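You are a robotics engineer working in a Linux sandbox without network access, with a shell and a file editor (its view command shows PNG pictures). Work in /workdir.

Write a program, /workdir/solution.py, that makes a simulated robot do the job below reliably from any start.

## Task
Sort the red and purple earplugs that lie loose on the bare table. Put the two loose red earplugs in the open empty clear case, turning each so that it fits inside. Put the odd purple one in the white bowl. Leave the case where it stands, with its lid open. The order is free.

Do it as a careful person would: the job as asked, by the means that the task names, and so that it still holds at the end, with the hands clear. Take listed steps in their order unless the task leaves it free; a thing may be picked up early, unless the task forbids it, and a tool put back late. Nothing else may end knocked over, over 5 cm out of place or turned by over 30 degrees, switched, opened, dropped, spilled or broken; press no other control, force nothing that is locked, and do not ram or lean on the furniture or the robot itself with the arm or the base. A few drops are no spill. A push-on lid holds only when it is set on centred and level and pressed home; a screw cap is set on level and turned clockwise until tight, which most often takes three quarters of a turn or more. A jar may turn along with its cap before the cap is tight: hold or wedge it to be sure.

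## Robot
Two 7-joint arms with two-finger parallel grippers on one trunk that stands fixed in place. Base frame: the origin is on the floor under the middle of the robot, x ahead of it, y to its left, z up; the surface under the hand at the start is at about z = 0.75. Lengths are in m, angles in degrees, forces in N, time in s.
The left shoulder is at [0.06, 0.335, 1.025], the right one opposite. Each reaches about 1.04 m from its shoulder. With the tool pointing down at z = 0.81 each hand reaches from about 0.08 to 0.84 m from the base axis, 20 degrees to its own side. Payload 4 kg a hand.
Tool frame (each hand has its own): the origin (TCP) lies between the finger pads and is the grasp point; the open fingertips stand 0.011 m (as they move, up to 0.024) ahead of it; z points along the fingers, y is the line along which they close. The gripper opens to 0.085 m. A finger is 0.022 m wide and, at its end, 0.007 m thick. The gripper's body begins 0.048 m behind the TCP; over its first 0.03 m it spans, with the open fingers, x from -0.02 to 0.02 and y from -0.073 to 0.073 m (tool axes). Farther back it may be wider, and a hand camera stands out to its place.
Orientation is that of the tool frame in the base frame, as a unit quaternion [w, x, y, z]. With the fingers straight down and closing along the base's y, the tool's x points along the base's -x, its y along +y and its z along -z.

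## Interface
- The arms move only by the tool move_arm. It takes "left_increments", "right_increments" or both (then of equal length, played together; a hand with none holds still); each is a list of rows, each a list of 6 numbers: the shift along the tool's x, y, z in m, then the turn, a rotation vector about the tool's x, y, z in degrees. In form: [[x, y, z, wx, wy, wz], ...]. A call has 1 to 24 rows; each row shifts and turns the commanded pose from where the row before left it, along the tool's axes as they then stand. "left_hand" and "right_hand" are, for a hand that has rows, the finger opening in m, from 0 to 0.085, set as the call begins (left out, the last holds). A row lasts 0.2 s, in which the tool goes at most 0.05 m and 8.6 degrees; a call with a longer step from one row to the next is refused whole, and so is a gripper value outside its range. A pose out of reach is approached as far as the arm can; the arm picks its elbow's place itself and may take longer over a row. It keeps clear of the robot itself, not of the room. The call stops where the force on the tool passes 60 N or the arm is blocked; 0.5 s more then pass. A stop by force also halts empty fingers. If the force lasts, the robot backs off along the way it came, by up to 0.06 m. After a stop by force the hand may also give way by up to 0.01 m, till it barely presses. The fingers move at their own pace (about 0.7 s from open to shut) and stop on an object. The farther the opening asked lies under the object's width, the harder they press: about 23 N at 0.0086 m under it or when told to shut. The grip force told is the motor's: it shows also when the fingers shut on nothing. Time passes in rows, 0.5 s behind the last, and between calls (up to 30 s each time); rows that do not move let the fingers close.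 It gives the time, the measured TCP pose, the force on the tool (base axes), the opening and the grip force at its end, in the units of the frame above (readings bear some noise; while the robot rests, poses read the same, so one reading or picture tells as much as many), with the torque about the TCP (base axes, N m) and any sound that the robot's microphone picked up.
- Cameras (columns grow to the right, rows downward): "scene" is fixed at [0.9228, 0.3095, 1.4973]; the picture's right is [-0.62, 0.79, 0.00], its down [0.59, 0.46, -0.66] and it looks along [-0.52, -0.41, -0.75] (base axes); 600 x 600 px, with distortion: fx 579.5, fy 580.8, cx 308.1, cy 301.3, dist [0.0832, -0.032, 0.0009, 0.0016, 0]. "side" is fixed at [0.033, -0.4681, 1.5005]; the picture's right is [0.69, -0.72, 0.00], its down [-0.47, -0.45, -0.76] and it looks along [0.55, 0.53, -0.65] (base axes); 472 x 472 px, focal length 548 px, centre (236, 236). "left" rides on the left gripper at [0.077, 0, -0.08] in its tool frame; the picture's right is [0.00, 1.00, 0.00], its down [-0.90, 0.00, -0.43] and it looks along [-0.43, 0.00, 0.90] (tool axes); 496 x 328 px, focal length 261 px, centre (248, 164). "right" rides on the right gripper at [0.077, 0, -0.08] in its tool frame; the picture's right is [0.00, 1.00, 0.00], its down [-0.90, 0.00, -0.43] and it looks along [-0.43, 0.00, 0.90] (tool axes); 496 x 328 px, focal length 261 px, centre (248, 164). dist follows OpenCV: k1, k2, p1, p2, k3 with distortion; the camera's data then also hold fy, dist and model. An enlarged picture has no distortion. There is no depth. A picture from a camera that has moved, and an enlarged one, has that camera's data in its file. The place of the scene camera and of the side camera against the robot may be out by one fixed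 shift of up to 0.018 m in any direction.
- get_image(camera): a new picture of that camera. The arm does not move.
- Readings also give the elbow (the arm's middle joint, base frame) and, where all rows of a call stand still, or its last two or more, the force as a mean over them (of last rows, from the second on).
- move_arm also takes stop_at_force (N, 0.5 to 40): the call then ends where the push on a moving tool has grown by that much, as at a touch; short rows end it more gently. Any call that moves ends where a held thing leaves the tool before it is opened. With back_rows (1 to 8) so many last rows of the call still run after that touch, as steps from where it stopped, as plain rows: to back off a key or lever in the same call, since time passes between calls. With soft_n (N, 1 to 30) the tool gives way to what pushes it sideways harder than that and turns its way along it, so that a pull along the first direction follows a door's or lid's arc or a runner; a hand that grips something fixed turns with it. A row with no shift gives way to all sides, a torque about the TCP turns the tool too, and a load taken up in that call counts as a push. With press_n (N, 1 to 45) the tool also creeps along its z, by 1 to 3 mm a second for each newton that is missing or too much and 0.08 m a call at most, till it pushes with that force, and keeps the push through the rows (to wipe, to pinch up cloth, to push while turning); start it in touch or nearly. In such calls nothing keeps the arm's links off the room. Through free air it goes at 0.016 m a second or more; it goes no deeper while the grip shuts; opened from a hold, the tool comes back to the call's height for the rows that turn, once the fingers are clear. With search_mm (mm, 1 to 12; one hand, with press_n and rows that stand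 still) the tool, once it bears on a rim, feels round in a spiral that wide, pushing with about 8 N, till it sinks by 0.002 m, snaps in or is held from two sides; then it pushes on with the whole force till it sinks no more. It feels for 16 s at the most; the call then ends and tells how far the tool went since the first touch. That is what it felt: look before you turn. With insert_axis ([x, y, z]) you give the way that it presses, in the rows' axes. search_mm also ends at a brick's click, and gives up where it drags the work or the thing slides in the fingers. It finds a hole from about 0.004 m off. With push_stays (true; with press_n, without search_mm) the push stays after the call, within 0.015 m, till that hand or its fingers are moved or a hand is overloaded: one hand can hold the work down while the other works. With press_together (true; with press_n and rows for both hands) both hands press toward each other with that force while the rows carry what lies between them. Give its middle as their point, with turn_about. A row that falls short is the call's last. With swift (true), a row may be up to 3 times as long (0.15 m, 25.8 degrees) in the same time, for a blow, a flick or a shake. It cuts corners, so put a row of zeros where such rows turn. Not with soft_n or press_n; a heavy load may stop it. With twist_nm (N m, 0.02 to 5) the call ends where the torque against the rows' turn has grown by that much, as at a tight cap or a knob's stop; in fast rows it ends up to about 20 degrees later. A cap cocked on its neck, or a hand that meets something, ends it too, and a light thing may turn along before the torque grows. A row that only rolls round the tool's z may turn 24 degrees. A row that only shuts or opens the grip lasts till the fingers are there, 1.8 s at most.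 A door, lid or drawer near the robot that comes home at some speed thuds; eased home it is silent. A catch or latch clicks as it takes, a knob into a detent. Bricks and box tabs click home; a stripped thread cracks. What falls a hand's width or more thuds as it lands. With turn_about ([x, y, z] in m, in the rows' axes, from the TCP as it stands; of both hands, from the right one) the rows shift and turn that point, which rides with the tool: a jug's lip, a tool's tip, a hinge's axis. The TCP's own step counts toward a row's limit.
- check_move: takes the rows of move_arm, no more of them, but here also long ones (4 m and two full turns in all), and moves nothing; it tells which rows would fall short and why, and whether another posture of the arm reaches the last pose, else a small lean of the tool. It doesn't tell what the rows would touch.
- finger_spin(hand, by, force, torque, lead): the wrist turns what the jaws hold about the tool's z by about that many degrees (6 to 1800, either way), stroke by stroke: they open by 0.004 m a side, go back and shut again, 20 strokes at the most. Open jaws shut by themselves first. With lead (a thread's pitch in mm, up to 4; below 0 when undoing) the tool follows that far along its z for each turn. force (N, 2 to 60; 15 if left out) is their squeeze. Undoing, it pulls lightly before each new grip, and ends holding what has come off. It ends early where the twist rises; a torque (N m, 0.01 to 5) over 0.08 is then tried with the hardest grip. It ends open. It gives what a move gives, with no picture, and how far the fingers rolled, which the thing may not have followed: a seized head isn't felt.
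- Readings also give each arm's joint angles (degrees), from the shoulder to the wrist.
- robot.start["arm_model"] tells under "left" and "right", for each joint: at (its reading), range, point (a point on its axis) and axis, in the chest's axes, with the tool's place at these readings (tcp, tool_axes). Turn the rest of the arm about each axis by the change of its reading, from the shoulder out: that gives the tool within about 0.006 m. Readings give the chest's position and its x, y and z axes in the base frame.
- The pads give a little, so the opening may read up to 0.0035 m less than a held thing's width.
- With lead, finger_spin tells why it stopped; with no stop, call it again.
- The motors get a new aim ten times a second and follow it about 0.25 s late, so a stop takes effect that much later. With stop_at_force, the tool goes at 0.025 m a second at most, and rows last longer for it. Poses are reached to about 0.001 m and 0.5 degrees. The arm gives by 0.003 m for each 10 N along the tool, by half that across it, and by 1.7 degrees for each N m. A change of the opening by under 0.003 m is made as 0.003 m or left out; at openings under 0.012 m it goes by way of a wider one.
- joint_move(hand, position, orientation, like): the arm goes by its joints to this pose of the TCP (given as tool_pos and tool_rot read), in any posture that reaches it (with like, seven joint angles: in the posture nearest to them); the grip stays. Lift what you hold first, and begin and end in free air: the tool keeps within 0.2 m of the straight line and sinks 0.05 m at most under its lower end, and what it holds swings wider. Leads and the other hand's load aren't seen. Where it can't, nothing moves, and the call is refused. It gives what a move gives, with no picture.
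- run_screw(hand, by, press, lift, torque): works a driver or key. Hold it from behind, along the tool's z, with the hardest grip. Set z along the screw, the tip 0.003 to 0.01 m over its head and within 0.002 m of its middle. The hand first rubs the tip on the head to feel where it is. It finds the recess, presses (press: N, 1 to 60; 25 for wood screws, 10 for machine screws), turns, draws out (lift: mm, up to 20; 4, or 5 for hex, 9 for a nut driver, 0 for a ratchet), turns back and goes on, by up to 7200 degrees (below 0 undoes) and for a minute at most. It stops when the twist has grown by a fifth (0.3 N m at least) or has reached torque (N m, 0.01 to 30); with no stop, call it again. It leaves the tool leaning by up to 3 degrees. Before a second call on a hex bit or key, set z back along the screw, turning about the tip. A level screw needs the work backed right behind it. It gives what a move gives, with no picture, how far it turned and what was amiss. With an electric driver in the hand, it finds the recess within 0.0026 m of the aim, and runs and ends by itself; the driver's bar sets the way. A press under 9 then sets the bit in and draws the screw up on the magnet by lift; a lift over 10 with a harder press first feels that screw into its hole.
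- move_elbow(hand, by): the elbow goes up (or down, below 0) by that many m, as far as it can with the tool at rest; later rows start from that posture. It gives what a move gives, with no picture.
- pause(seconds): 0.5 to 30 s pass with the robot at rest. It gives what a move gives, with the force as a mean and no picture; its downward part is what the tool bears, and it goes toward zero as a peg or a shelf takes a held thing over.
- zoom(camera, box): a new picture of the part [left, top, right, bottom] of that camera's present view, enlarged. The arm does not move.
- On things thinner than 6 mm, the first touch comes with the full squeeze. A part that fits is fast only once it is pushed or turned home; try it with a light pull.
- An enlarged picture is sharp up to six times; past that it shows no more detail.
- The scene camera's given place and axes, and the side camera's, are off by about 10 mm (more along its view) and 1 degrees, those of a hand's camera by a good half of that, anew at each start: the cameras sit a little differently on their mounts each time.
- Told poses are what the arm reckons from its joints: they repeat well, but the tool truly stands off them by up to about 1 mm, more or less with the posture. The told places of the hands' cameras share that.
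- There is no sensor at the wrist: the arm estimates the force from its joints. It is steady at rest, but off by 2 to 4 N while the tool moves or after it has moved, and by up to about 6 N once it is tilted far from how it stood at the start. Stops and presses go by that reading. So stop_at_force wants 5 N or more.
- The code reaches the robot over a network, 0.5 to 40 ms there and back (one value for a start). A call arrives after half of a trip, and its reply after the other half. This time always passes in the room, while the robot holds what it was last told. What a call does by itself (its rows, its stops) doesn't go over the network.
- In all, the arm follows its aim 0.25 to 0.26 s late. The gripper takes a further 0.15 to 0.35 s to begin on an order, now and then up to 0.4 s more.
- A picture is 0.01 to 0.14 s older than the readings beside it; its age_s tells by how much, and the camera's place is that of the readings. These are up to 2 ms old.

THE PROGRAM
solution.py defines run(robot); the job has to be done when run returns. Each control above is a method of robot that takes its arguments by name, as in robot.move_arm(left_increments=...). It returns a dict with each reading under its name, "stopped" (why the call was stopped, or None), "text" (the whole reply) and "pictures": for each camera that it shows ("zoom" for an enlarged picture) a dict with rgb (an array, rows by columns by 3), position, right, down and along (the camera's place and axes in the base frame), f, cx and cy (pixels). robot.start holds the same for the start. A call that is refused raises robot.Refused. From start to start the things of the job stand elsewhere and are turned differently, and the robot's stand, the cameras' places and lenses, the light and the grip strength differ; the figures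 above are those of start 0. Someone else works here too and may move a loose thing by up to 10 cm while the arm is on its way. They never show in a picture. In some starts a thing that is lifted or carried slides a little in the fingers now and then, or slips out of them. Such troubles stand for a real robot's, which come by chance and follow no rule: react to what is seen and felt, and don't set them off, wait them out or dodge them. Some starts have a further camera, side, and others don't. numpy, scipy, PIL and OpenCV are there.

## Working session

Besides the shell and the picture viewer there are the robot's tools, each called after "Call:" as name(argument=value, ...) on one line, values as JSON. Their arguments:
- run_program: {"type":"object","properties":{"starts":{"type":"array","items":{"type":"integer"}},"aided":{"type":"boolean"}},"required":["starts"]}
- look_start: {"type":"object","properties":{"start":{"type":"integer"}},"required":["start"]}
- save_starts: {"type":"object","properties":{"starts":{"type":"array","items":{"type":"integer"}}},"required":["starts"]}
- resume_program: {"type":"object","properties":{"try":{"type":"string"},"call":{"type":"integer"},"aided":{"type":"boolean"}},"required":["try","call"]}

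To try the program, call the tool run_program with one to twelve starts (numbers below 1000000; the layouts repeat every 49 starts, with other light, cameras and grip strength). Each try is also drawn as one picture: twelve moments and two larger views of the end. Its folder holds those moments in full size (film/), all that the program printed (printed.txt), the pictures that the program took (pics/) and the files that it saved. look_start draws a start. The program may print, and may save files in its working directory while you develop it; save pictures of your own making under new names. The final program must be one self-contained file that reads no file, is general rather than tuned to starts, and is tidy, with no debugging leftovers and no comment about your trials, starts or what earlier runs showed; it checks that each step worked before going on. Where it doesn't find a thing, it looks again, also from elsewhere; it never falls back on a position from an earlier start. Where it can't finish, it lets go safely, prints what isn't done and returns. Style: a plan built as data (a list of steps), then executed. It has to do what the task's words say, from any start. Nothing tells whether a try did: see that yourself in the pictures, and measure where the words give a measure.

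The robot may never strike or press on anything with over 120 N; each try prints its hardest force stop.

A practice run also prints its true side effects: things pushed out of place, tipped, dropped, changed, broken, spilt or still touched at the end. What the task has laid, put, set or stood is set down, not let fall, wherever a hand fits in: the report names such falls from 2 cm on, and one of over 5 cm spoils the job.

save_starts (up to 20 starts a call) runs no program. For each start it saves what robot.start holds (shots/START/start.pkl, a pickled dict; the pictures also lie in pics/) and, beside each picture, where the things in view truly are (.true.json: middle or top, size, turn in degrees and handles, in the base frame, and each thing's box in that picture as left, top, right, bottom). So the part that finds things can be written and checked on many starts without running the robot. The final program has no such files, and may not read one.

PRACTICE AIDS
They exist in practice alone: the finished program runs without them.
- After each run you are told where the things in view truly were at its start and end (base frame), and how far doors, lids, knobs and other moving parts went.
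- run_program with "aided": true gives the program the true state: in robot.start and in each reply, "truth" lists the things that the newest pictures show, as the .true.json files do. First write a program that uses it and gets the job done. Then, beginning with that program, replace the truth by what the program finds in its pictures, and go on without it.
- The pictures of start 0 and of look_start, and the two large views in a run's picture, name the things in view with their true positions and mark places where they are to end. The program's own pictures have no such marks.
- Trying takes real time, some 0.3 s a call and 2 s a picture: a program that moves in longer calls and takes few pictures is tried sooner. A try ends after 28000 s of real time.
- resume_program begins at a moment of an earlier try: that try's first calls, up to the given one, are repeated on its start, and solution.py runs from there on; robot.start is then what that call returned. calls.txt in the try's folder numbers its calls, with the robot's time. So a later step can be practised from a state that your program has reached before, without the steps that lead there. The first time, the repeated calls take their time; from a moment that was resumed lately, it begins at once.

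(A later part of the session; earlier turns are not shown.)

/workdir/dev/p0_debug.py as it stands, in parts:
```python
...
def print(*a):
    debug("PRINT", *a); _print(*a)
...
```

Call:
run_program(starts=[20012,20118,20227,20333,20438,20541,20646,20759,20861,20967,21074,21180])

```text
start 20012: the program ran to its end; ended at 219 s after 112 calls; force stops 0; side effects: none; picture: runs/029_start20012/film.png
truly, at the start (base frame, m): earplug middle [0.678, 0.005, 0.755], turned 154.0 degrees; spare case middle [0.535, -0.013, 0.755], turned 36.0 degrees; earplug middle [0.786, 0.115, 0.755], turned 124.0 degrees; earplug middle [0.476, 0.323, 0.755], turned 98.0 degrees; bowl middle [0.477, -0.266, 0.773], turned -119.0 degrees; jar lid middle [0.63, -0.45, 0.859], turned 180.0 degrees; case lid middle [0.696, -0.15, 0.784], turned to -0.0 degrees (shut 0.0, open 170.0); earplug middle [0.689, -0.152, 0.775], turned -79.0 degrees; case lid middle [0.697, -0.187, 0.766], turned to -0.0 degrees (shut 0.0, open 170.0); earplug case middle [0.696, -0.15, 0.773], turned -172.0 degrees; case lid middle [0.694, -0.113, 0.784], turned to -0.0 degrees (shut 0.0, open 170.0); earplug middle [0.691, -0.189, 0.758], turned -80.0 degrees; earplug middle [0.702, -0.148, 0.775], turned 101.0 degrees; earplug middle [0.694, -0.119, 0.775], turned 3.0 degrees; case lid middle [0.695, -0.146, 0.766], turned to -0.0 degrees (shut 0.0, open 170.0); earplug case middle [0.697, -0.187, 0.756], turned -173.0 degrees
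truly, at the end (base frame, m): earplug middle [0.542, -0.01, 0.757], turned 128.0 degrees; spare case middle [0.535, -0.013, 0.755], turned 36.0 degrees; earplug middle [0.53, -0.017, 0.757], turned 128.0 degrees; earplug middle [0.478, -0.267, 0.762], turned 124.0 degrees; bowl middle [0.477, -0.266, 0.773], turned -119.0 degrees; jar lid middle [0.63, -0.45, 0.859], turned 180.0 degrees; spare zip bag middle [0.577, 0.553, 0.751]; knobbed jar middle [0.63, -0.45, 0.8], turned 180.0 degrees; sorting tray middle [0.58, 0.28, 0.761], turned -88.0 degrees; kitchen scale tare button middle [0.729, 0.495, 0.769], slid to -0.0 (shut 0.0, open 0.002)
truly, parts that move: case lid turns from 0 (shut) to 170 (open) degrees: -0 at the start, -0 to -0 on the way, -0 at the end; case lid turns from 0 (shut) to 170 (open) degrees: -0 at the start, -0 to -0 on the way, -0 at the end; case lid turns from 0 (shut) to 170 (open) degrees: -0 at the start, -0 to -0 on the way, -0 at the end; case lid turns from 0 (shut) to 170 (open) degrees: -0 at the start, -0 to -0 on the way, -0 at the end; kitchen scale tare button slides from 0 (shut) to 2 (open) mm: -0 at the start, -0 to -0 on the way, -0 at the end; case lid turns from 0 (shut) to 170 (open) degrees: 145.3 at the start, 145.3 to 145.3 on the way, 145.3 at the end; case lid turns from 0 (shut) to 170 (open) degrees: -0 at the start, -0 to -0 on the way, -0 at the end; case lid turns from 0 (shut) to 170 (open) degrees: 145.3 at the start, 145.3 to 145.3 on the way, 145.3 at the end
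done: the purple earplug in the white bowl
done: the first red earplug in the case
done: the second red earplug in the case
done: the purple earplug still in the white bowl

start 20118: the program ran to its end; ended at 207 s after 110 calls; force stops 0; side effects: none; picture: runs/029_start20118/film.png
truly, at the start (base frame, m): earplug middle [0.713, 0.034, 0.755], turned -7.0 degrees; spare case middle [0.62, 0.024, 0.755], turned 71.0 degrees; earplug middle [0.783, 0.163, 0.755], turned 31.0 degrees; earplug middle [0.671, 0.26, 0.755], turned 2.0 degrees; bowl middle [0.537, -0.085, 0.773], turned 165.0 degrees; sorting tray middle [0.58, 0.28, 0.761], turned -88.0 degrees; case lid middle [0.695, -0.15, 0.784], turned to -0.0 degrees (shut 0.0, open 170.0); earplug middle [0.689, -0.152, 0.775], turned -79.0 degrees; case lid middle [0.694, -0.113, 0.784], turned to -0.0 degrees (shut 0.0, open 170.0); earplug case middle [0.695, -0.15, 0.773], turned -172.0 degrees; earplug middle [0.702, -0.149, 0.775], turned 101.0 degrees; case lid middle [0.697, -0.187, 0.766], turned to -0.0 degrees (shut 0.0, open 170.0); earplug middle [0.694, -0.12, 0.775], turned 3.0 degrees; jar lid middle [0.63, -0.45, 0.859], turned 180.0 degrees; earplug middle [0.691, -0.189, 0.758], turned -80.0 degrees; case lid middle [0.695, -0.146, 0.766], turned to -0.0 degrees (shut 0.0, open 170.0)
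truly, at the end (base frame, m): earplug middle [0.621, 0.033, 0.757], turned -20.0 degrees; spare case middle [0.62, 0.024, 0.755], turned 71.0 degrees; earplug middle [0.614, 0.015, 0.757], turned -20.0 degrees; earplug middle [0.536, -0.083, 0.762], turned -41.0 degrees; bowl middle [0.537, -0.085, 0.773], turned 165.0 degrees; jar lid middle [0.63, -0.45, 0.859], turned 180.0 degrees; spare zip bag middle [0.577, 0.553, 0.751]; knobbed jar middle [0.63, -0.45, 0.8], turned 180.0 degrees; sorting tray middle [0.58, 0.28, 0.761], turned -88.0 degrees; kitchen scale tare button middle [0.729, 0.495, 0.769], slid to -0.0 (shut 0.0, open 0.002)
truly, parts that move: case lid turns from 0 (shut) to 170 (open) degrees: -0 at the start, -0 to -0 on the way, -0 at the end; case lid turns from 0 (shut) to 170 (open) degrees: -0 at the start, -0 to -0 on the way, -0 at the end; case lid turns from 0 (shut) to 170 (open) degrees: -0 at the start, -0 to -0 on the way, -0 at the end; case lid turns from 0 (shut) to 170 (open) degrees: -0 at the start, -0 to -0 on the way, -0 at the end; kitchen scale tare button slides from 0 (shut) to 2 (open) mm: -0 at the start, -0 to -0 on the way, -0 at the end; case lid turns from 0 (shut) to 170 (open) degrees: 145.3 at the start, 145.3 to 145.4 on the way, 145.4 at the end; case lid turns from 0 (shut) to 170 (open) degrees: 145.3 at the start, 145.3 to 145.4 on the way, 145.4 at the end; case lid turns from 0 (shut) to 170 (open) degrees: -0 at the start, -0 to -0 on the way, -0 at the end
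done: the purple earplug in the white bowl
done: the first red earplug in the case
done: the second red earplug in the case
done: the purple earplug still in the white bowl

start 20227: the program ran to its end; ended at 227 s after 112 calls; force stops 0; side effects: none; picture: runs/029_start20227/film.png
truly, at the start (base frame, m): earplug middle [0.837, 0.067, 0.755], turned -49.0 degrees; spare case middle [0.552, 0.116, 0.755], turned 178.0 degrees; earplug middle [0.728, 0.189, 0.755], turned -169.0 degrees; earplug middle [0.634, 0.185, 0.755], turned -14.0 degrees; bowl middle [0.526, -0.112, 0.773], turned 16.0 degrees; case lid middle [0.695, -0.1, 0.784], turned to -0.0 degrees (shut 0.0, open 170.0); earplug middle [0.689, -0.102, 0.775], turned -79.0 degrees; case lid middle [0.694, -0.063, 0.784], turned to -0.0 degrees (shut 0.0, open 170.0); earplug case middle [0.696, -0.1, 0.773], turned -172.0 degrees; earplug middle [0.702, -0.099, 0.775], turned 101.0 degrees; earplug middle [0.694, -0.07, 0.775], turned 3.0 degrees; case lid middle [0.697, -0.137, 0.766], turned to -0.0 degrees (shut 0.0, open 170.0); earplug middle [0.691, -0.139, 0.758], turned -80.0 degrees; case lid middle [0.695, -0.096, 0.766], turned to -0.0 degrees (shut 0.0, open 170.0); earplug middle [0.693, -0.056, 0.775], turned -177.0 degrees; earplug case middle [0.694, -0.063, 0.773], turned -90.0 degrees
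truly, at the end (base frame, m): earplug middle [0.543, 0.113, 0.757], turned 88.0 degrees; spare case middle [0.552, 0.116, 0.755], turned 178.0 degrees; earplug middle [0.555, 0.118, 0.758], turned -92.0 degrees; earplug middle [0.529, -0.108, 0.762], turned -42.0 degrees; bowl middle [0.526, -0.112, 0.773], turned 16.0 degrees; jar lid middle [0.63, -0.4, 0.859], turned 180.0 degrees; knobbed jar middle [0.63, -0.4, 0.8], turned 180.0 degrees; sorting tray middle [0.58, 0.33, 0.761], turned -88.0 degrees
truly, parts that move: case lid turns from 0 (shut) to 170 (open) degrees: -0 at the start, -0 to -0 on the way, -0 at the end; case lid turns from 0 (shut) to 170 (open) degrees: -0 at the start, -0 to -0 on the way, -0 at the end; case lid turns from 0 (shut) to 170 (open) degrees: -0 at the start, -0 to -0 on the way, -0 at the end; case lid turns from 0 (shut) to 170 (open) degrees: -0 at the start, -0 to -0 on the way, -0 at the end; kitchen scale tare button slides from 0 (shut) to 2 (open) mm: -0 at the start, -0 to -0 on the way, -0 at the end; case lid turns from 0 (shut) to 170 (open) degrees: 145.3 at the start, 145.3 to 145.3 on the way, 145.3 at the end; case lid turns from 0 (shut) to 170 (open) degrees: -0 at the start, -0 to -0 on the way, -0 at the end; case lid turns from 0 (shut) to 170 (open) degrees: 145.3 at the start, 145.3 to 145.3 on the way, 145.3 at the end
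done: the purple earplug in the white bowl
done: the first red earplug in the case
done: the second red earplug in the case
done: the purple earplug still in the white bowl

start 20333: the program ran to its end; ended at 214 s after 110 calls; force stops 0; side effects: none; picture: runs/029_start20333/film.png
truly, at the start (base frame, m): earplug middle [0.624, -0.005, 0.755], turned -58.0 degrees; spare case middle [0.78, 0.089, 0.755], turned -80.0 degrees; earplug middle [0.66, 0.111, 0.755], turned 68.0 degrees; earplug middle [0.584, 0.163, 0.755], turned 80.0 degrees; bowl middle [0.559, -0.129, 0.773], turned -139.0 degrees; jar lid middle [0.68, -0.45, 0.859], turned 180.0 degrees; case lid middle [0.745, -0.15, 0.784], turned to -0.0 degrees (shut 0.0, open 170.0); earplug middle [0.739, -0.152, 0.775], turned -79.0 degrees; case lid middle [0.744, -0.113, 0.784], turned to -0.0 degrees (shut 0.0, open 170.0); earplug case middle [0.745, -0.15, 0.773], turned -172.0 degrees; case lid middle [0.747, -0.187, 0.766], turned to -0.0 degrees (shut 0.0, open 170.0); earplug middle [0.741, -0.189, 0.758], turned -80.0 degrees; earplug middle [0.752, -0.149, 0.775], turned 101.0 degrees; earplug middle [0.744, -0.12, 0.775], turned 3.0 degrees; case lid middle [0.745, -0.146, 0.766], turned to -0.0 degrees (shut 0.0, open 170.0); earplug middle [0.743, -0.106, 0.775], turned -177.0 degrees
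truly, at the end (base frame, m): earplug middle [0.776, 0.096, 0.757], turned 5.0 degrees; spare case middle [0.78, 0.089, 0.755], turned -80.0 degrees; earplug middle [0.778, 0.083, 0.757], turned 4.0 degrees; earplug middle [0.558, -0.128, 0.762], turned -44.0 degrees; bowl middle [0.559, -0.129, 0.773], turned -139.0 degrees; spare zip bag middle [0.627, 0.553, 0.751]; sorting tray middle [0.63, 0.28, 0.761], turned -88.0 degrees
truly, parts that move: case lid turns from 0 (shut) to 170 (open) degrees: -0 at the start, -0 to -0 on the way, -0 at the end; case lid turns from 0 (shut) to 170 (open) degrees: -0 at the start, -0 to -0 on the way, -0 at the end; case lid turns from 0 (shut) to 170 (open) degrees: -0 at the start, -0 to -0 on the way, -0 at the end; case lid turns from 0 (shut) to 170 (open) degrees: -0 at the start, -0 to -0 on the way, -0 at the end; case lid turns from 0 (shut) to 170 (open) degrees: 145.3 at the start, 145.3 to 145.3 on the way, 145.3 at the end; case lid turns from 0 (shut) to 170 (open) degrees: 145.3 at the start, 145.3 to 145.3 on the way, 145.3 at the end; kitchen scale tare button slides from 0 (shut) to 2 (open) mm: -0 at the start, -0 to -0 on the way, -0 at the end; case lid turns from 0 (shut) to 170 (open) degrees: -0 at the start, -0 to -0 on the way, -0 at the end
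done: the purple earplug in the white bowl
done: the first red earplug in the case
done: the second red earplug in the case
done: the purple earplug still in the white bowl

start 20438: the program ran to its end; ended at 228 s after 114 calls; force stops 0; side effects: none; picture: runs/029_start20438/film.png
truly, at the start (base frame, m): earplug middle [0.527, -0.141, 0.755], turned -26.0 degrees; spare case middle [0.769, 0.077, 0.755], turned 47.0 degrees; earplug middle [0.538, 0.147, 0.755], turned -56.0 degrees; earplug middle [0.532, 0.336, 0.755], turned 39.0 degrees; bowl middle [0.664, 0.039, 0.773], turned 2.0 degrees; sorting tray middle [0.63, 0.28, 0.761], turned -88.0 degrees; case lid middle [0.744, -0.113, 0.784], turned to -0.0 degrees (shut 0.0, open 170.0); earplug middle [0.743, -0.106, 0.775], turned -177.0 degrees; earplug middle [0.744, -0.12, 0.775], turned 3.0 degrees; case lid middle [0.745, -0.15, 0.784], turned to -0.0 degrees (shut 0.0, open 170.0); earplug middle [0.739, -0.152, 0.775], turned -79.0 degrees; earplug case middle [0.744, -0.113, 0.773], turned -90.0 degrees; case lid middle [0.744, -0.109, 0.766], turned to -0.0 degrees (shut 0.0, open 170.0); earplug middle [0.736, -0.111, 0.758], turned -81.0 degrees; earplug case middle [0.745, -0.15, 0.773], turned -172.0 degrees; earplug middle [0.752, -0.149, 0.775], turned 101.0 degrees
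truly, at the end (base frame, m): earplug middle [0.772, 0.071, 0.757], turned 44.0 degrees; spare case middle [0.769, 0.077, 0.755], turned 47.0 degrees; earplug middle [0.761, 0.081, 0.757], turned 46.0 degrees; earplug middle [0.663, 0.037, 0.762], turned -26.0 degrees; bowl middle [0.664, 0.039, 0.773], turned 2.0 degrees; spare zip bag middle [0.627, 0.553, 0.751]; sorting tray middle [0.63, 0.28, 0.761], turned -88.0 degrees
truly, parts that move: case lid turns from 0 (shut) to 170 (open) degrees: -0 at the start, -0 to -0 on the way, -0 at the end; case lid turns from 0 (shut) to 170 (open) degrees: -0 at the start, -0 to -0 on the way, -0 at the end; case lid turns from 0 (shut) to 170 (open) degrees: -0 at the start, -0 to -0 on the way, -0 at the end; case lid turns from 0 (shut) to 170 (open) degrees: 145.3 at the start, 145.3 to 145.4 on the way, 145.4 at the end; case lid turns from 0 (shut) to 170 (open) degrees: 145.3 at the start, 145.3 to 145.4 on the way, 145.4 at the end; case lid turns from 0 (shut) to 170 (open) degrees: -0 at the start, -0 to -0 on the way, -0 at the end; case lid turns from 0 (shut) to 170 (open) degrees: -0 at the start, -0 to -0 on the way, -0 at the end; case lid turns from 0 (shut) to 170 (open) degrees: -0 at the start, -0 to -0 on the way, -0 at the end
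done: the purple earplug in the white bowl
done: the first red earplug in the case
done: the second red earplug in the case
done: the purple earplug still in the white bowl

start 20541: the program ran to its end; ended at 263 s after 132 calls; force stops 0; side effects: none; picture: runs/029_start20541/film.png
truly, at the start (base frame, m): earplug middle [0.853, -0.153, 0.755], turned -112.0 degrees; spare case middle [0.719, 0.028, 0.755], turned -75.0 degrees; earplug middle [0.795, 0.162, 0.755], turned 76.0 degrees; earplug middle [0.629, 0.141, 0.755], turned -120.0 degrees; bowl middle [0.522, 0.061, 0.773], turned 18.0 degrees; sorting tray middle [0.63, 0.28, 0.761], turned -88.0 degrees; case lid middle [0.745, -0.15, 0.784], turned to -0.0 degrees (shut 0.0, open 170.0); earplug middle [0.739, -0.152, 0.775], turned -79.0 degrees; case lid middle [0.744, -0.113, 0.784], turned to -0.0 degrees (shut 0.0, open 170.0); earplug case middle [0.745, -0.15, 0.773], turned -172.0 degrees; earplug middle [0.744, -0.12, 0.775], turned 3.0 degrees; earplug middle [0.752, -0.149, 0.775], turned 101.0 degrees; earplug middle [0.743, -0.106, 0.775], turned -177.0 degrees; case lid middle [0.747, -0.187, 0.766], turned to -0.0 degrees (shut 0.0, open 170.0); case lid middle [0.745, -0.146, 0.766], turned to -0.0 degrees (shut 0.0, open 170.0); earplug case middle [0.744, -0.113, 0.773], turned -90.0 degrees
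truly, at the end (base frame, m): earplug middle [0.722, 0.02, 0.757], turned -166.0 degrees; spare case middle [0.719, 0.028, 0.755], turned -75.0 degrees; earplug middle [0.714, 0.035, 0.757], turned 15.0 degrees; earplug middle [0.522, 0.06, 0.762], turned 151.0 degrees; bowl middle [0.522, 0.061, 0.773], turned 18.0 degrees; jar lid middle [0.68, -0.45, 0.859], turned 180.0 degrees; spare zip bag middle [0.627, 0.553, 0.751]; knobbed jar middle [0.68, -0.45, 0.8], turned 180.0 degrees; sorting tray middle [0.63, 0.28, 0.761], turned -88.0 degrees
truly, parts that move: case lid turns from 0 (shut) to 170 (open) degrees: -0 at the start, -0 to -0 on the way, -0 at the end; case lid turns from 0 (shut) to 170 (open) degrees: -0 at the start, -0 to -0 on the way, -0 at the end; case lid turns from 0 (shut) to 170 (open) degrees: -0 at the start, -0 to -0 on the way, -0 at the end; case lid turns from 0 (shut) to 170 (open) degrees: -0 at the start, -0 to -0 on the way, -0 at the end; case lid turns from 0 (shut) to 170 (open) degrees: 145.3 at the start, 145.3 to 145.3 on the way, 145.3 at the end; case lid turns from 0 (shut) to 170 (open) degrees: -0 at the start, -0 to -0 on the way, -0 at the end; case lid turns from 0 (shut) to 170 (open) degrees: 145.3 at the start, 145.3 to 145.3 on the way, 145.3 at the end; kitchen scale tare button slides from 0 (shut) to 2 (open) mm: -0 at the start, -0 to -0 on the way, -0 at the end
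done: the purple earplug in the white bowl
done: the first red earplug in the case
done: the second red earplug in the case
done: the purple earplug still in the white bowl

start 20646: the program ran to its end; ended at 219 s after 110 calls; force stops 0; side effects: none; picture: runs/029_start20646/film.png
truly, at the start (base frame, m): earplug middle [0.861, -0.061, 0.755], turned -28.0 degrees; spare case middle [0.477, 0.059, 0.755], turned 162.0 degrees; earplug middle [0.509, 0.117, 0.755], turned 80.0 degrees; earplug middle [0.476, 0.189, 0.755], turned 165.0 degrees; bowl middle [0.477, -0.091, 0.773], turned 19.0 degrees; sorting tray middle [0.58, 0.28, 0.761], turned -88.0 degrees; case lid middle [0.466, 0.025, 0.767], turned to 145.3 degrees (shut 0.0, open 170.0); case lid middle [0.694, -0.113, 0.784], turned to -0.0 degrees (shut 0.0, open 170.0); case lid middle [0.695, -0.15, 0.784], turned to -0.0 degrees (shut 0.0, open 170.0); earplug middle [0.689, -0.152, 0.775], turned -79.0 degrees; earplug middle [0.694, -0.12, 0.775], turned 3.0 degrees; earplug middle [0.693, -0.106, 0.775], turned -177.0 degrees; earplug case middle [0.694, -0.113, 0.773], turned -90.0 degrees; earplug case middle [0.695, -0.15, 0.773], turned -172.0 degrees; earplug middle [0.702, -0.149, 0.775], turned 101.0 degrees; earplug middle [0.755, 0.291, 0.76]
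truly, at the end (base frame, m): earplug middle [0.484, 0.056, 0.757], turned 74.0 degrees; spare case middle [0.477, 0.059, 0.755], turned 162.0 degrees; earplug middle [0.47, 0.059, 0.757], turned 74.0 degrees; earplug middle [0.476, -0.093, 0.762], turned 136.0 degrees; bowl middle [0.477, -0.091, 0.773], turned 19.0 degrees; jar lid middle [0.63, -0.45, 0.859], turned 180.0 degrees; spare zip bag middle [0.577, 0.553, 0.751]; knobbed jar middle [0.63, -0.45, 0.8], turned 180.0 degrees; sorting tray middle [0.58, 0.28, 0.761], turned -88.0 degrees; kitchen scale tare button middle [0.729, 0.495, 0.769], slid to -0.0 (shut 0.0, open 0.002)
truly, parts that move: case lid turns from 0 (shut) to 170 (open) degrees: 145.3 at the start, 145.3 to 145.3 on the way, 145.3 at the end; case lid turns from 0 (shut) to 170 (open) degrees: -0 at the start, -0 to -0 on the way, -0 at the end; case lid turns from 0 (shut) to 170 (open) degrees: -0 at the start, -0 to -0 on the way, -0 at the end; kitchen scale tare button slides from 0 (shut) to 2 (open) mm: -0 at the start, -0 to -0 on the way, -0 at the end; case lid turns from 0 (shut) to 170 (open) degrees: 145.3 at the start, 145.3 to 145.3 on the way, 145.3 at the end; case lid turns from 0 (shut) to 170 (open) degrees: -0 at the start, -0 to -0 on the way, -0 at the end; case lid turns from 0 (shut) to 170 (open) degrees: -0 at the start, -0 to -0 on the way, -0 at the end; case lid turns from 0 (shut) to 170 (open) degrees: -0 at the start, -0 to -0 on the way, -0 at the end
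done: the purple earplug in the white bowl
done: the first red earplug in the case
done: the second red earplug in the case
done: the purple earplug still in the white bowl

start 20759: the program ran to its end; ended at 275 s after 131 calls; force stops 0; side effects: none; picture: runs/029_start20759/film.png
truly, at the start (base frame, m): earplug middle [0.473, 0.112, 0.755], turned -112.0 degrees; spare case middle [0.539, 0.064, 0.755], turned -99.0 degrees; earplug middle [0.803, 0.223, 0.755], turned 177.0 degrees; earplug middle [0.72, 0.189, 0.755], turned 119.0 degrees; bowl middle [0.547, -0.118, 0.773], turned -93.0 degrees; sorting tray middle [0.58, 0.33, 0.761], turned -88.0 degrees; case lid middle [0.574, 0.058, 0.767], turned to 145.3 degrees (shut 0.0, open 170.0); case lid middle [0.694, -0.063, 0.784], turned to -0.0 degrees (shut 0.0, open 170.0); case lid middle [0.695, -0.1, 0.784], turned to -0.0 degrees (shut 0.0, open 170.0); earplug middle [0.689, -0.102, 0.775], turned -79.0 degrees; earplug middle [0.694, -0.07, 0.775], turned 3.0 degrees; earplug middle [0.693, -0.056, 0.775], turned -177.0 degrees; earplug case middle [0.694, -0.063, 0.773], turned -90.0 degrees; earplug case middle [0.696, -0.1, 0.773], turned -172.0 degrees; earplug middle [0.702, -0.099, 0.775], turned 101.0 degrees; case lid middle [0.695, -0.096, 0.766], turned to -0.0 degrees (shut 0.0, open 170.0)
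truly, at the end (base frame, m): earplug middle [0.54, 0.057, 0.757], turned 170.0 degrees; spare case middle [0.539, 0.064, 0.755], turned -99.0 degrees; earplug middle [0.539, 0.071, 0.757], turned -11.0 degrees; earplug middle [0.549, -0.119, 0.762], turned 136.0 degrees; bowl middle [0.547, -0.118, 0.773], turned -93.0 degrees; jar lid middle [0.63, -0.4, 0.859], turned 180.0 degrees; knobbed jar middle [0.63, -0.4, 0.8], turned 180.0 degrees; spare zip bag middle [0.577, 0.603, 0.751]; sorting tray middle [0.58, 0.33, 0.761], turned -88.0 degrees; kitchen scale tare button middle [0.729, 0.545, 0.769], slid to -0.0 (shut 0.0, open 0.002)
truly, parts that move: case lid turns from 0 (shut) to 170 (open) degrees: 145.3 at the start, 145.3 to 145.4 on the way, 145.4 at the end; case lid turns from 0 (shut) to 170 (open) degrees: -0 at the start, -0 to -0 on the way, -0 at the end; case lid turns from 0 (shut) to 170 (open) degrees: -0 at the start, -0 to -0 on the way, -0 at the end; case lid turns from 0 (shut) to 170 (open) degrees: -0 at the start, -0 to -0 on the way, -0 at the end; kitchen scale tare button slides from 0 (shut) to 2 (open) mm: -0 at the start, -0 to -0 on the way, -0 at the end; case lid turns from 0 (shut) to 170 (open) degrees: -0 at the start, -0 to -0 on the way, -0 at the end; case lid turns from 0 (shut) to 170 (open) degrees: 145.3 at the start, 145.3 to 145.4 on the way, 145.4 at the end; case lid turns from 0 (shut) to 170 (open) degrees: -0 at the start, -0 to -0 on the way, -0 at the end
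done: the purple earplug in the white bowl
done: the first red earplug in the case
done: the second red earplug in the case
done: the purple earplug still in the white bowl

start 20861: the program ran to its end; ended at 259 s after 133 calls; force stops 0; side effects: none; picture: runs/029_start20861/film.png
truly, at the start (base frame, m): earplug middle [0.474, -0.056, 0.755], turned -149.0 degrees; spare case middle [0.523, 0.046, 0.755], turned -55.0 degrees; earplug middle [0.843, 0.13, 0.755], turned -167.0 degrees; earplug middle [0.666, 0.195, 0.755], turned -66.0 degrees; bowl middle [0.567, -0.153, 0.773], turned -90.0 degrees; case lid middle [0.695, -0.15, 0.784], turned to -0.0 degrees (shut 0.0, open 170.0); earplug middle [0.689, -0.152, 0.775], turned -79.0 degrees; case lid middle [0.694, -0.113, 0.784], turned to -0.0 degrees (shut 0.0, open 170.0); earplug middle [0.694, -0.12, 0.775], turned 3.0 degrees; earplug case middle [0.695, -0.15, 0.773], turned -172.0 degrees; earplug middle [0.702, -0.149, 0.775], turned 101.0 degrees; earplug middle [0.693, -0.106, 0.775], turned -177.0 degrees; earplug case middle [0.694, -0.113, 0.773], turned -90.0 degrees; case lid middle [0.697, -0.187, 0.766], turned to -0.0 degrees (shut 0.0, open 170.0); earplug middle [0.691, -0.189, 0.758], turned -80.0 degrees; case lid middle [0.694, -0.109, 0.766], turned to -0.0 degrees (shut 0.0, open 170.0)
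truly, at the end (base frame, m): earplug middle [0.53, 0.041, 0.757], turned -144.0 degrees; spare case middle [0.523, 0.046, 0.755], turned -55.0 degrees; earplug middle [0.52, 0.05, 0.757], turned -143.0 degrees; earplug middle [0.566, -0.154, 0.762], turned -44.0 degrees; bowl middle [0.567, -0.153, 0.773], turned -90.0 degrees; jar lid middle [0.63, -0.45, 0.859], turned 180.0 degrees; spare zip bag middle [0.577, 0.553, 0.751]; knobbed jar middle [0.63, -0.45, 0.8], turned 180.0 degrees; sorting tray middle [0.58, 0.28, 0.761], turned -88.0 degrees; kitchen scale tare button middle [0.729, 0.495, 0.769], slid to -0.0 (shut 0.0, open 0.002)
truly, parts that move: case lid turns from 0 (shut) to 170 (open) degrees: -0 at the start, -0 to -0 on the way, -0 at the end; case lid turns from 0 (shut) to 170 (open) degrees: -0 at the start, -0 to -0 on the way, -0 at the end; case lid turns from 0 (shut) to 170 (open) degrees: -0 at the start, -0 to -0 on the way, -0 at the end; case lid turns from 0 (shut) to 170 (open) degrees: -0 at the start, -0 to -0 on the way, -0 at the end; kitchen scale tare button slides from 0 (shut) to 2 (open) mm: -0 at the start, -0 to -0 on the way, -0 at the end; case lid turns from 0 (shut) to 170 (open) degrees: 145.3 at the start, -0 to 145.4 on the way, 145.4 at the end; case lid turns from 0 (shut) to 170 (open) degrees: 145.3 at the start, 145.3 to 145.4 on the way, 145.4 at the end; case lid turns from 0 (shut) to 170 (open) degrees: -0 at the start, -0 to -0 on the way, -0 at the end
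the second red earplug in the case: the left hand was stopped: stopped in row 3 (left hand): the held thing left the tool; the commanded pose is now the measured one
done: the purple earplug in the white bowl
done: the first red earplug in the case
done: the second red earplug in the case
done: the purple earplug still in the white bowl

start 20967: the program ran to its end; ended at 227 s after 110 calls; force stops 0; side effects: none; picture: runs/029_start20967/film.png
truly, at the start (base frame, m): earplug middle [0.857, -0.057, 0.755], turned 118.0 degrees; spare case middle [0.51, -0.011, 0.755], turned 51.0 degrees; earplug middle [0.701, 0.102, 0.755], turned 89.0 degrees; earplug middle [0.763, 0.069, 0.755], turned -158.0 degrees; bowl middle [0.484, -0.326, 0.773], turned 117.0 degrees; case lid middle [0.482, 0.011, 0.767], turned to 145.3 degrees (shut 0.0, open 170.0); sorting tray middle [0.58, 0.23, 0.761], turned -88.0 degrees; jar lid middle [0.63, -0.5, 0.859], turned 180.0 degrees; case lid middle [0.695, -0.2, 0.784], turned to -0.0 degrees (shut 0.0, open 170.0); earplug middle [0.689, -0.202, 0.775], turned -79.0 degrees; case lid middle [0.694, -0.163, 0.784], turned to -0.0 degrees (shut 0.0, open 170.0); earplug case middle [0.695, -0.2, 0.773], turned -172.0 degrees; earplug middle [0.702, -0.199, 0.775], turned 101.0 degrees; earplug middle [0.694, -0.17, 0.775], turned 3.0 degrees; case lid middle [0.697, -0.237, 0.766], turned to -0.0 degrees (shut 0.0, open 170.0); earplug middle [0.691, -0.239, 0.758], turned -80.0 degrees
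truly, at the end (base frame, m): earplug middle [0.505, -0.016, 0.757], turned 141.0 degrees; spare case middle [0.51, -0.011, 0.755], turned 51.0 degrees; earplug middle [0.513, -0.004, 0.757], turned -38.0 degrees; earplug middle [0.483, -0.325, 0.762], turned 121.0 degrees; bowl middle [0.484, -0.326, 0.773], turned 117.0 degrees; jar lid middle [0.63, -0.5, 0.859], turned 180.0 degrees; spare zip bag middle [0.577, 0.503, 0.751]; knobbed jar middle [0.63, -0.5, 0.8], turned 180.0 degrees; sorting tray middle [0.58, 0.23, 0.761], turned -88.0 degrees; kitchen scale tare button middle [0.729, 0.445, 0.769], slid to -0.0 (shut 0.0, open 0.002)
truly, parts that move: case lid turns from 0 (shut) to 170 (open) degrees: 145.3 at the start, 145.3 to 145.4 on the way, 145.4 at the end; case lid turns from 0 (shut) to 170 (open) degrees: -0 at the start, -0 to -0 on the way, -0 at the end; case lid turns from 0 (shut) to 170 (open) degrees: -0 at the start, -0 to -0 on the way, -0 at the end; case lid turns from 0 (shut) to 170 (open) degrees: -0 at the start, -0 to -0 on the way, -0 at the end; case lid turns from 0 (shut) to 170 (open) degrees: -0 at the start, -0 to -0 on the way, -0 at the end; kitchen scale tare button slides from 0 (shut) to 2 (open) mm: -0 at the start, -0 to -0 on the way, -0 at the end; case lid turns from 0 (shut) to 170 (open) degrees: -0 at the start, -0 to 145.4 on the way, 145.4 at the end; case lid turns from 0 (shut) to 170 (open) degrees: -0 at the start, -0 to -0 on the way, -0 at the end
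done: the purple earplug in the white bowl
done: the first red earplug in the case
done: the second red earplug in the case
done: the purple earplug still in the white bowl

start 21074: the program ran to its end; ended at 256 s after 130 calls; force stops 0; side effects: none; picture: runs/029_start21074/film.png
truly, at the start (base frame, m): earplug middle [0.715, 0.013, 0.755], turned 48.0 degrees; spare case middle [0.796, -0.017, 0.755], turned -34.0 degrees; earplug middle [0.758, 0.1, 0.755], turned 84.0 degrees; earplug middle [0.622, 0.116, 0.755], turned -158.0 degrees; bowl middle [0.546, -0.246, 0.773], turned 0.0 degrees; sorting tray middle [0.58, 0.23, 0.761], turned -88.0 degrees; case lid middle [0.694, -0.163, 0.784], turned to -0.0 degrees (shut 0.0, open 170.0); case lid middle [0.695, -0.2, 0.784], turned to -0.0 degrees (shut 0.0, open 170.0); earplug middle [0.689, -0.202, 0.775], turned -79.0 degrees; earplug middle [0.694, -0.17, 0.775], turned 3.0 degrees; earplug middle [0.693, -0.156, 0.775], turned -177.0 degrees; earplug case middle [0.694, -0.163, 0.773], turned -90.0 degrees; earplug case middle [0.695, -0.2, 0.773], turned -172.0 degrees; earplug middle [0.702, -0.199, 0.775], turned 101.0 degrees; case lid middle [0.695, -0.196, 0.766], turned to -0.0 degrees (shut 0.0, open 170.0); case lid middle [0.694, -0.159, 0.766], turned to -0.0 degrees (shut 0.0, open 170.0)
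truly, at the end (base frame, m): earplug middle [0.789, -0.016, 0.757], turned 57.0 degrees; spare case middle [0.796, -0.017, 0.755], turned -34.0 degrees; earplug middle [0.801, -0.024, 0.757], turned 59.0 degrees; earplug middle [0.547, -0.245, 0.762], turned -170.0 degrees; bowl middle [0.546, -0.246, 0.773], turned 0.0 degrees; jar lid middle [0.63, -0.5, 0.859], turned 180.0 degrees; spare zip bag middle [0.577, 0.503, 0.751]; knobbed jar middle [0.63, -0.5, 0.8], turned 180.0 degrees; sorting tray middle [0.58, 0.23, 0.761], turned -88.0 degrees
truly, parts that move: case lid turns from 0 (shut) to 170 (open) degrees: -0 at the start, -0 to -0 on the way, -0 at the end; case lid turns from 0 (shut) to 170 (open) degrees: -0 at the start, -0 to -0 on the way, -0 at the end; case lid turns from 0 (shut) to 170 (open) degrees: -0 at the start, -0 to -0 on the way, -0 at the end; case lid turns from 0 (shut) to 170 (open) degrees: -0 at the start, -0 to -0 on the way, -0 at the end; kitchen scale tare button slides from 0 (shut) to 2 (open) mm: -0 at the start, -0 to -0 on the way, -0 at the end; case lid turns from 0 (shut) to 170 (open) degrees: 145.3 at the start, 145.3 to 145.3 on the way, 145.3 at the end; case lid turns from 0 (shut) to 170 (open) degrees: 145.3 at the start, 145.3 to 145.3 on the way, 145.3 at the end; case lid turns from 0 (shut) to 170 (open) degrees: -0 at the start, -0 to -0 on the way, -0 at the end
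done: the purple earplug in the white bowl
done: the first red earplug in the case
done: the second red earplug in the case
done: the purple earplug still in the white bowl

start 21180: the program ran to its end; ended at 217 s after 110 calls; force stops 0; side effects: none; picture: runs/029_start21180/film.png
truly, at the start (base frame, m): earplug middle [0.775, -0.038, 0.755], turned 161.0 degrees; spare case middle [0.677, -0.053, 0.755], turned 11.0 degrees; earplug middle [0.682, 0.184, 0.755], turned 29.0 degrees; earplug middle [0.71, 0.102, 0.755], turned -106.0 degrees; bowl middle [0.531, 0.031, 0.773], turned 25.0 degrees; sorting tray middle [0.58, 0.23, 0.761], turned -88.0 degrees; earplug middle [0.755, 0.241, 0.76]; earplug middle [0.764, 0.196, 0.76]; earplug middle [0.766, 0.286, 0.76]; spare zip bag middle [0.577, 0.503, 0.751]; sorting tray middle [0.78, 0.23, 0.761], turned -93.0 degrees; case lid middle [0.694, -0.163, 0.784], turned to -0.0 degrees (shut 0.0, open 170.0); case lid middle [0.67, -0.018, 0.767], turned to 145.3 degrees (shut 0.0, open 170.0); earplug middle [0.799, 0.225, 0.76]; kitchen scale tare button middle [0.729, 0.445, 0.769], slid to -0.0 (shut 0.0, open 0.002); earplug middle [0.693, -0.156, 0.775], turned -177.0 degrees
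truly, at the end (base frame, m): earplug middle [0.684, -0.052, 0.757], turned 101.0 degrees; spare case middle [0.677, -0.053, 0.755], turned 11.0 degrees; earplug middle [0.67, -0.052, 0.757], turned -80.0 degrees; earplug middle [0.532, 0.03, 0.762], turned 148.0 degrees; bowl middle [0.531, 0.031, 0.773], turned 25.0 degrees; jar lid middle [0.63, -0.5, 0.859], turned 180.0 degrees; spare zip bag middle [0.577, 0.503, 0.751]; knobbed jar middle [0.63, -0.5, 0.8], turned 180.0 degrees; sorting tray middle [0.58, 0.23, 0.761], turned -88.0 degrees; kitchen scale tare button middle [0.729, 0.445, 0.769], slid to -0.0 (shut 0.0, open 0.002)
truly, parts that move: case lid turns from 0 (shut) to 170 (open) degrees: -0 at the start, -0 to -0 on the way, -0 at the end; case lid turns from 0 (shut) to 170 (open) degrees: 145.3 at the start, 145.3 to 145.3 on the way, 145.3 at the end; kitchen scale tare button slides from 0 (shut) to 2 (open) mm: -0 at the start, -0 to -0 on the way, -0 at the end; case lid turns from 0 (shut) to 170 (open) degrees: -0 at the start, -0 to -0 on the way, -0 at the end; case lid turns from 0 (shut) to 170 (open) degrees: -0 at the start, -0 to -0 on the way, -0 at the end; case lid turns from 0 (shut) to 170 (open) degrees: 145.3 at the start, 145.3 to 145.3 on the way, 145.3 at the end; case lid turns from 0 (shut) to 170 (open) degrees: -0 at the start, -0 to -0 on the way, -0 at the end
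done: the purple earplug in the white bowl
done: the first red earplug in the case
done: the second red earplug in the case
done: the purple earplug still in the white bowl
```

View /workdir/runs/029_start20967/film.png

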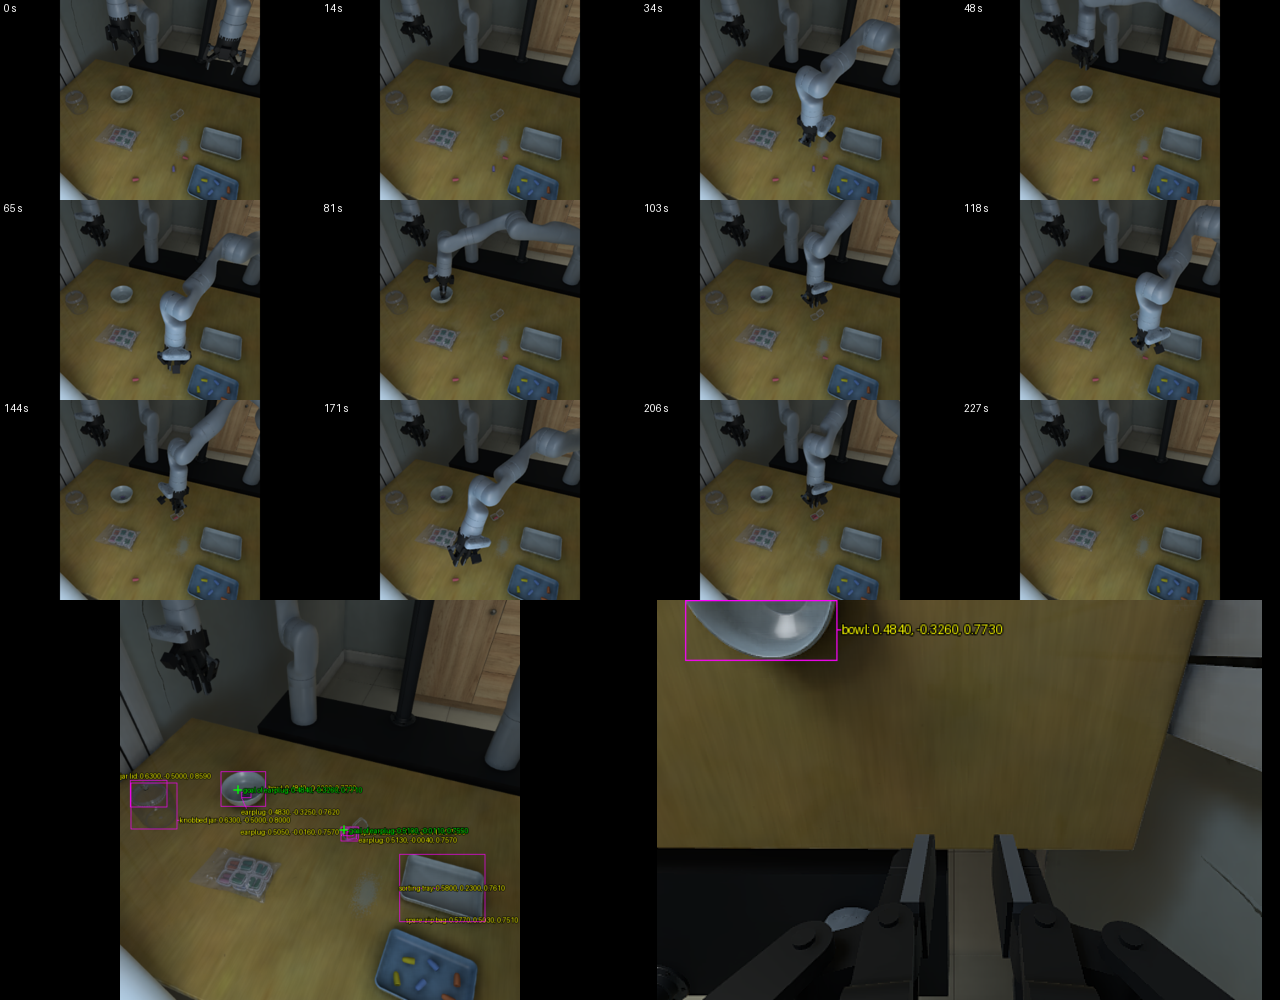

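```bash
cd /workdir; ls runs/029_start20967 runs/029_start20967/film; ls runs/029_start20967/pics | grep png | tr '\n' ' '; echo; grep -n -iE "left the tool|stopped" runs/029_start20861/calls.txt | cut -c1-250; sed -n 95,108p runs/029_start20861/calls.txt | cut -c1-200
```

```text
runs/029_start20967:
calls.txt
film
film.png
pics
printed.txt
solution.py

runs/029_start20967/film:
00_0s.png
01_14s.png
02_34s.png
03_48s.png
04_65s.png
05_81s.png
06_103s.png
07_118s.png
08_144s.png
09_171s.png
10_206s.png
11_227s.png
000_left.png 000_right.png 000_scene.png 000_side.png 007_scene.png 008_side.png 011_left.png 013_zoom.png 015_zoom.png 018_zoom.png 020_zoom.png 022_zoom.png 025_zoom.png 027_zoom.png 029_left.png 033_left.png 036_zoom.png 038_zoom.png 042_zoom.png 050_left.png 057_left.png 060_left.png 063_left.png 065_zoom.png 068_zoom.png 072_left.png 074_zoom.png 077_zoom.png 080_zoom.png 088_zoom.png 096_zoom.png 098_zoom.png 101_left.png 104_left.png 106_zoom.png 109_zoom.png 112_zoom.png 119_zoom.png 127_zoom.png 130_zoom.png 133_left.png 
95 178.4 s move_arm
96 179.3 s move_arm
97 180.4 s move_arm
98 181.9 s move_arm
99 184.6 s move_arm
100 184.6 s zoom
101 188.5 s move_arm
102 188.5 s zoom
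103 198.0 s move_arm
104 198.0 s get_image
105 201.1 s move_arm
106 202.2 s move_arm
107 202.2 s get_image
108 204.0 s move_arm
```

```bash
cd /workdir && ls runs/029_start20861/pics | grep png | tr '\n' ' '; python3 - <<'EOF'
from PIL import Image, ImageDraw
import glob, numpy as np
d='runs/029_start20967/film/'
a=Image.open(d+'01_14s.png').convert('RGB'); b=Image.open(d+'11_227s.png').convert('RGB'); print(a.size)
s=a.size[0]/600
box=tuple(int(v*s) for v in (110,355,260,470))
W=Image.new('RGB',(1240,380+3*205))
for i,im in enumerate((a,b)):
    c=np.asarray(im.crop(box).resize((496,380),Image.LANCZOS)).astype(float)*1.8
    W.paste(Image.fromarray(c.clip(0,255).astype('uint8')),(i*500,0))
for k,r in enumerate(sorted(glob.glob('runs/029_start*'))):
    f=sorted(glob.glob(r+'/pics/*_zoom.png'))[-1]
    im=Image.open(f).convert('RGB').resize((310,205)); ImageDraw.Draw(im).text((3,3),r[-5:],fill='white')
    W.paste(im,((k%4)*310,380+(k//4)*205))
W.save('dev/m.png')
EOF
```

```text
000_left.png 000_right.png 000_scene.png 000_side.png 007_scene.png 008_side.png 011_left.png 013_zoom.png 015_zoom.png 018_zoom.png 020_zoom.png 022_zoom.png 025_zoom.png 027_zoom.png 030_left.png 033_left.png 036_zoom.png 038_zoom.png 042_zoom.png 050_left.png 057_left.png 060_left.png 062_left.png 065_zoom.png 067_zoom.png 071_left.png 073_zoom.png 076_zoom.png 079_zoom.png 087_zoom.png 095_zoom.png 098_zoom.png 101_left.png 104_left.png 106_zoom.png 109_zoom.png 112_zoom.png 122_zoom.png 125_zoom.png 127_left.png 131_left.png 133_zoom.png 135_zoom.png 139_zoom.png 146_zoom.png 153_zoom.png 156_zoom.png 158_left.png (640, 400)
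```

View /workdir/dev/m.png

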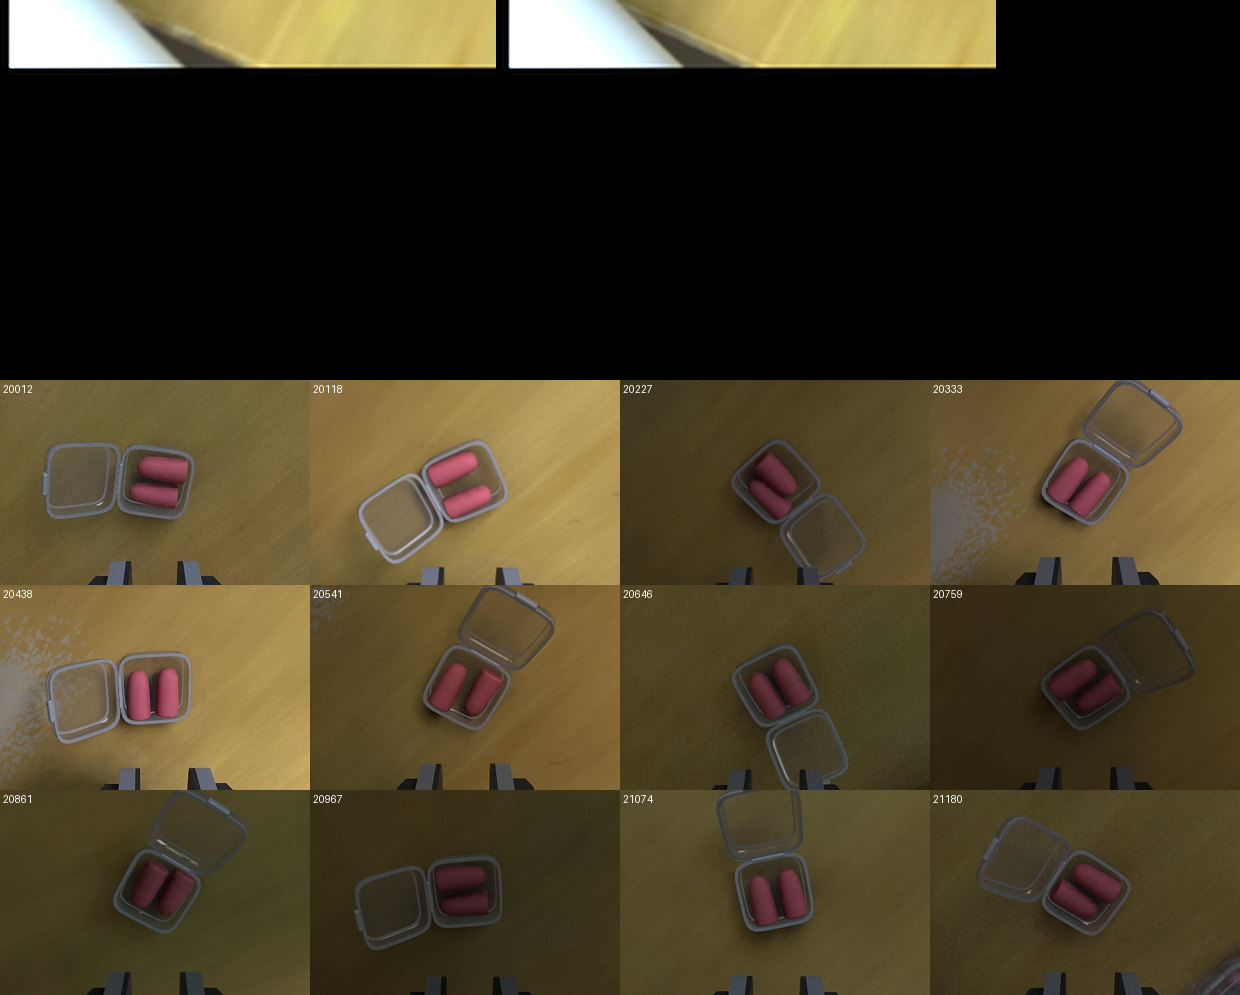

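```bash
cd /workdir && python3 - <<'EOF'
from PIL import Image, ImageDraw
import numpy as np
d='runs/029_start20967/film/'
W=Image.new('RGB',(1000,700))
for i,n in enumerate(('01_14s.png','11_227s.png')):
    c=np.asarray(Image.open(d+n).convert('RGB').crop((185,240,295,315)).resize((496,338),Image.LANCZOS)).astype(float)*1.7
    W.paste(Image.fromarray(c.clip(0,255).astype('uint8')),(i*500,0))
for i,n in enumerate(('112_zoom.png','127_left.png')):
    W.paste(Image.open('runs/029_start20861/pics/'+n).convert('RGB'),(i*500,350))
W.save('dev/m.png')
EOF
```

```text
(no output)
```

View /workdir/dev/m.png

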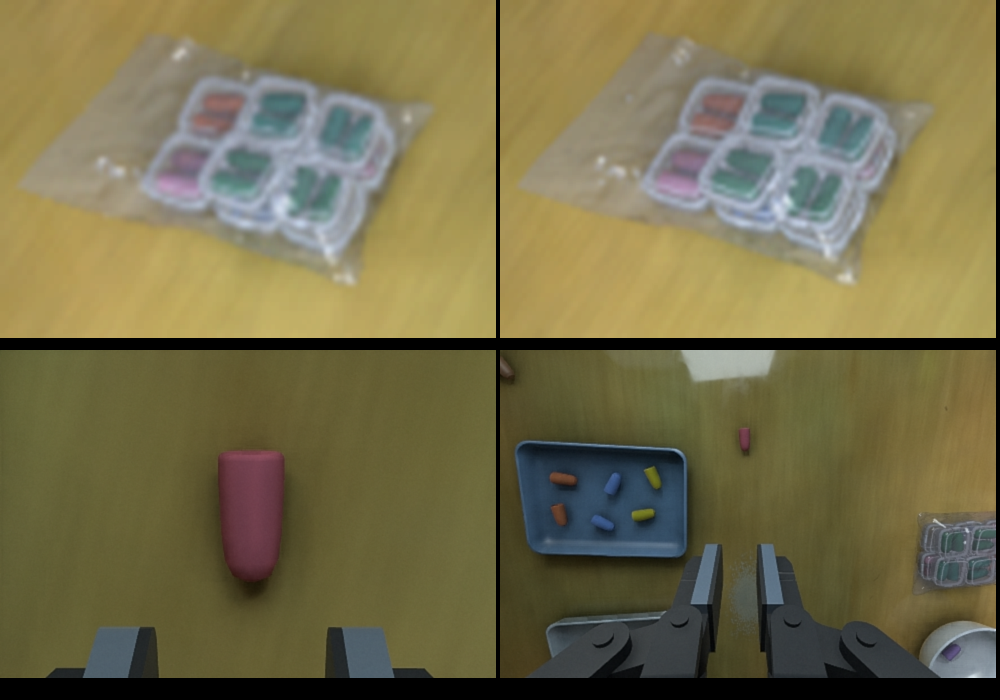

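```bash
cd /workdir && cmp solution.py dev/final_v4.py && python3 -c "
L=[1,3,7,9,14,15,21,24,31,35,41,42]
print([49*(611+137*i)+l for i,l in enumerate(L)])"
```

```text
[29940, 36655, 43372, 50087, 56805, 63519, 70238, 76954, 83674, 90391, 97110, 103824]
```

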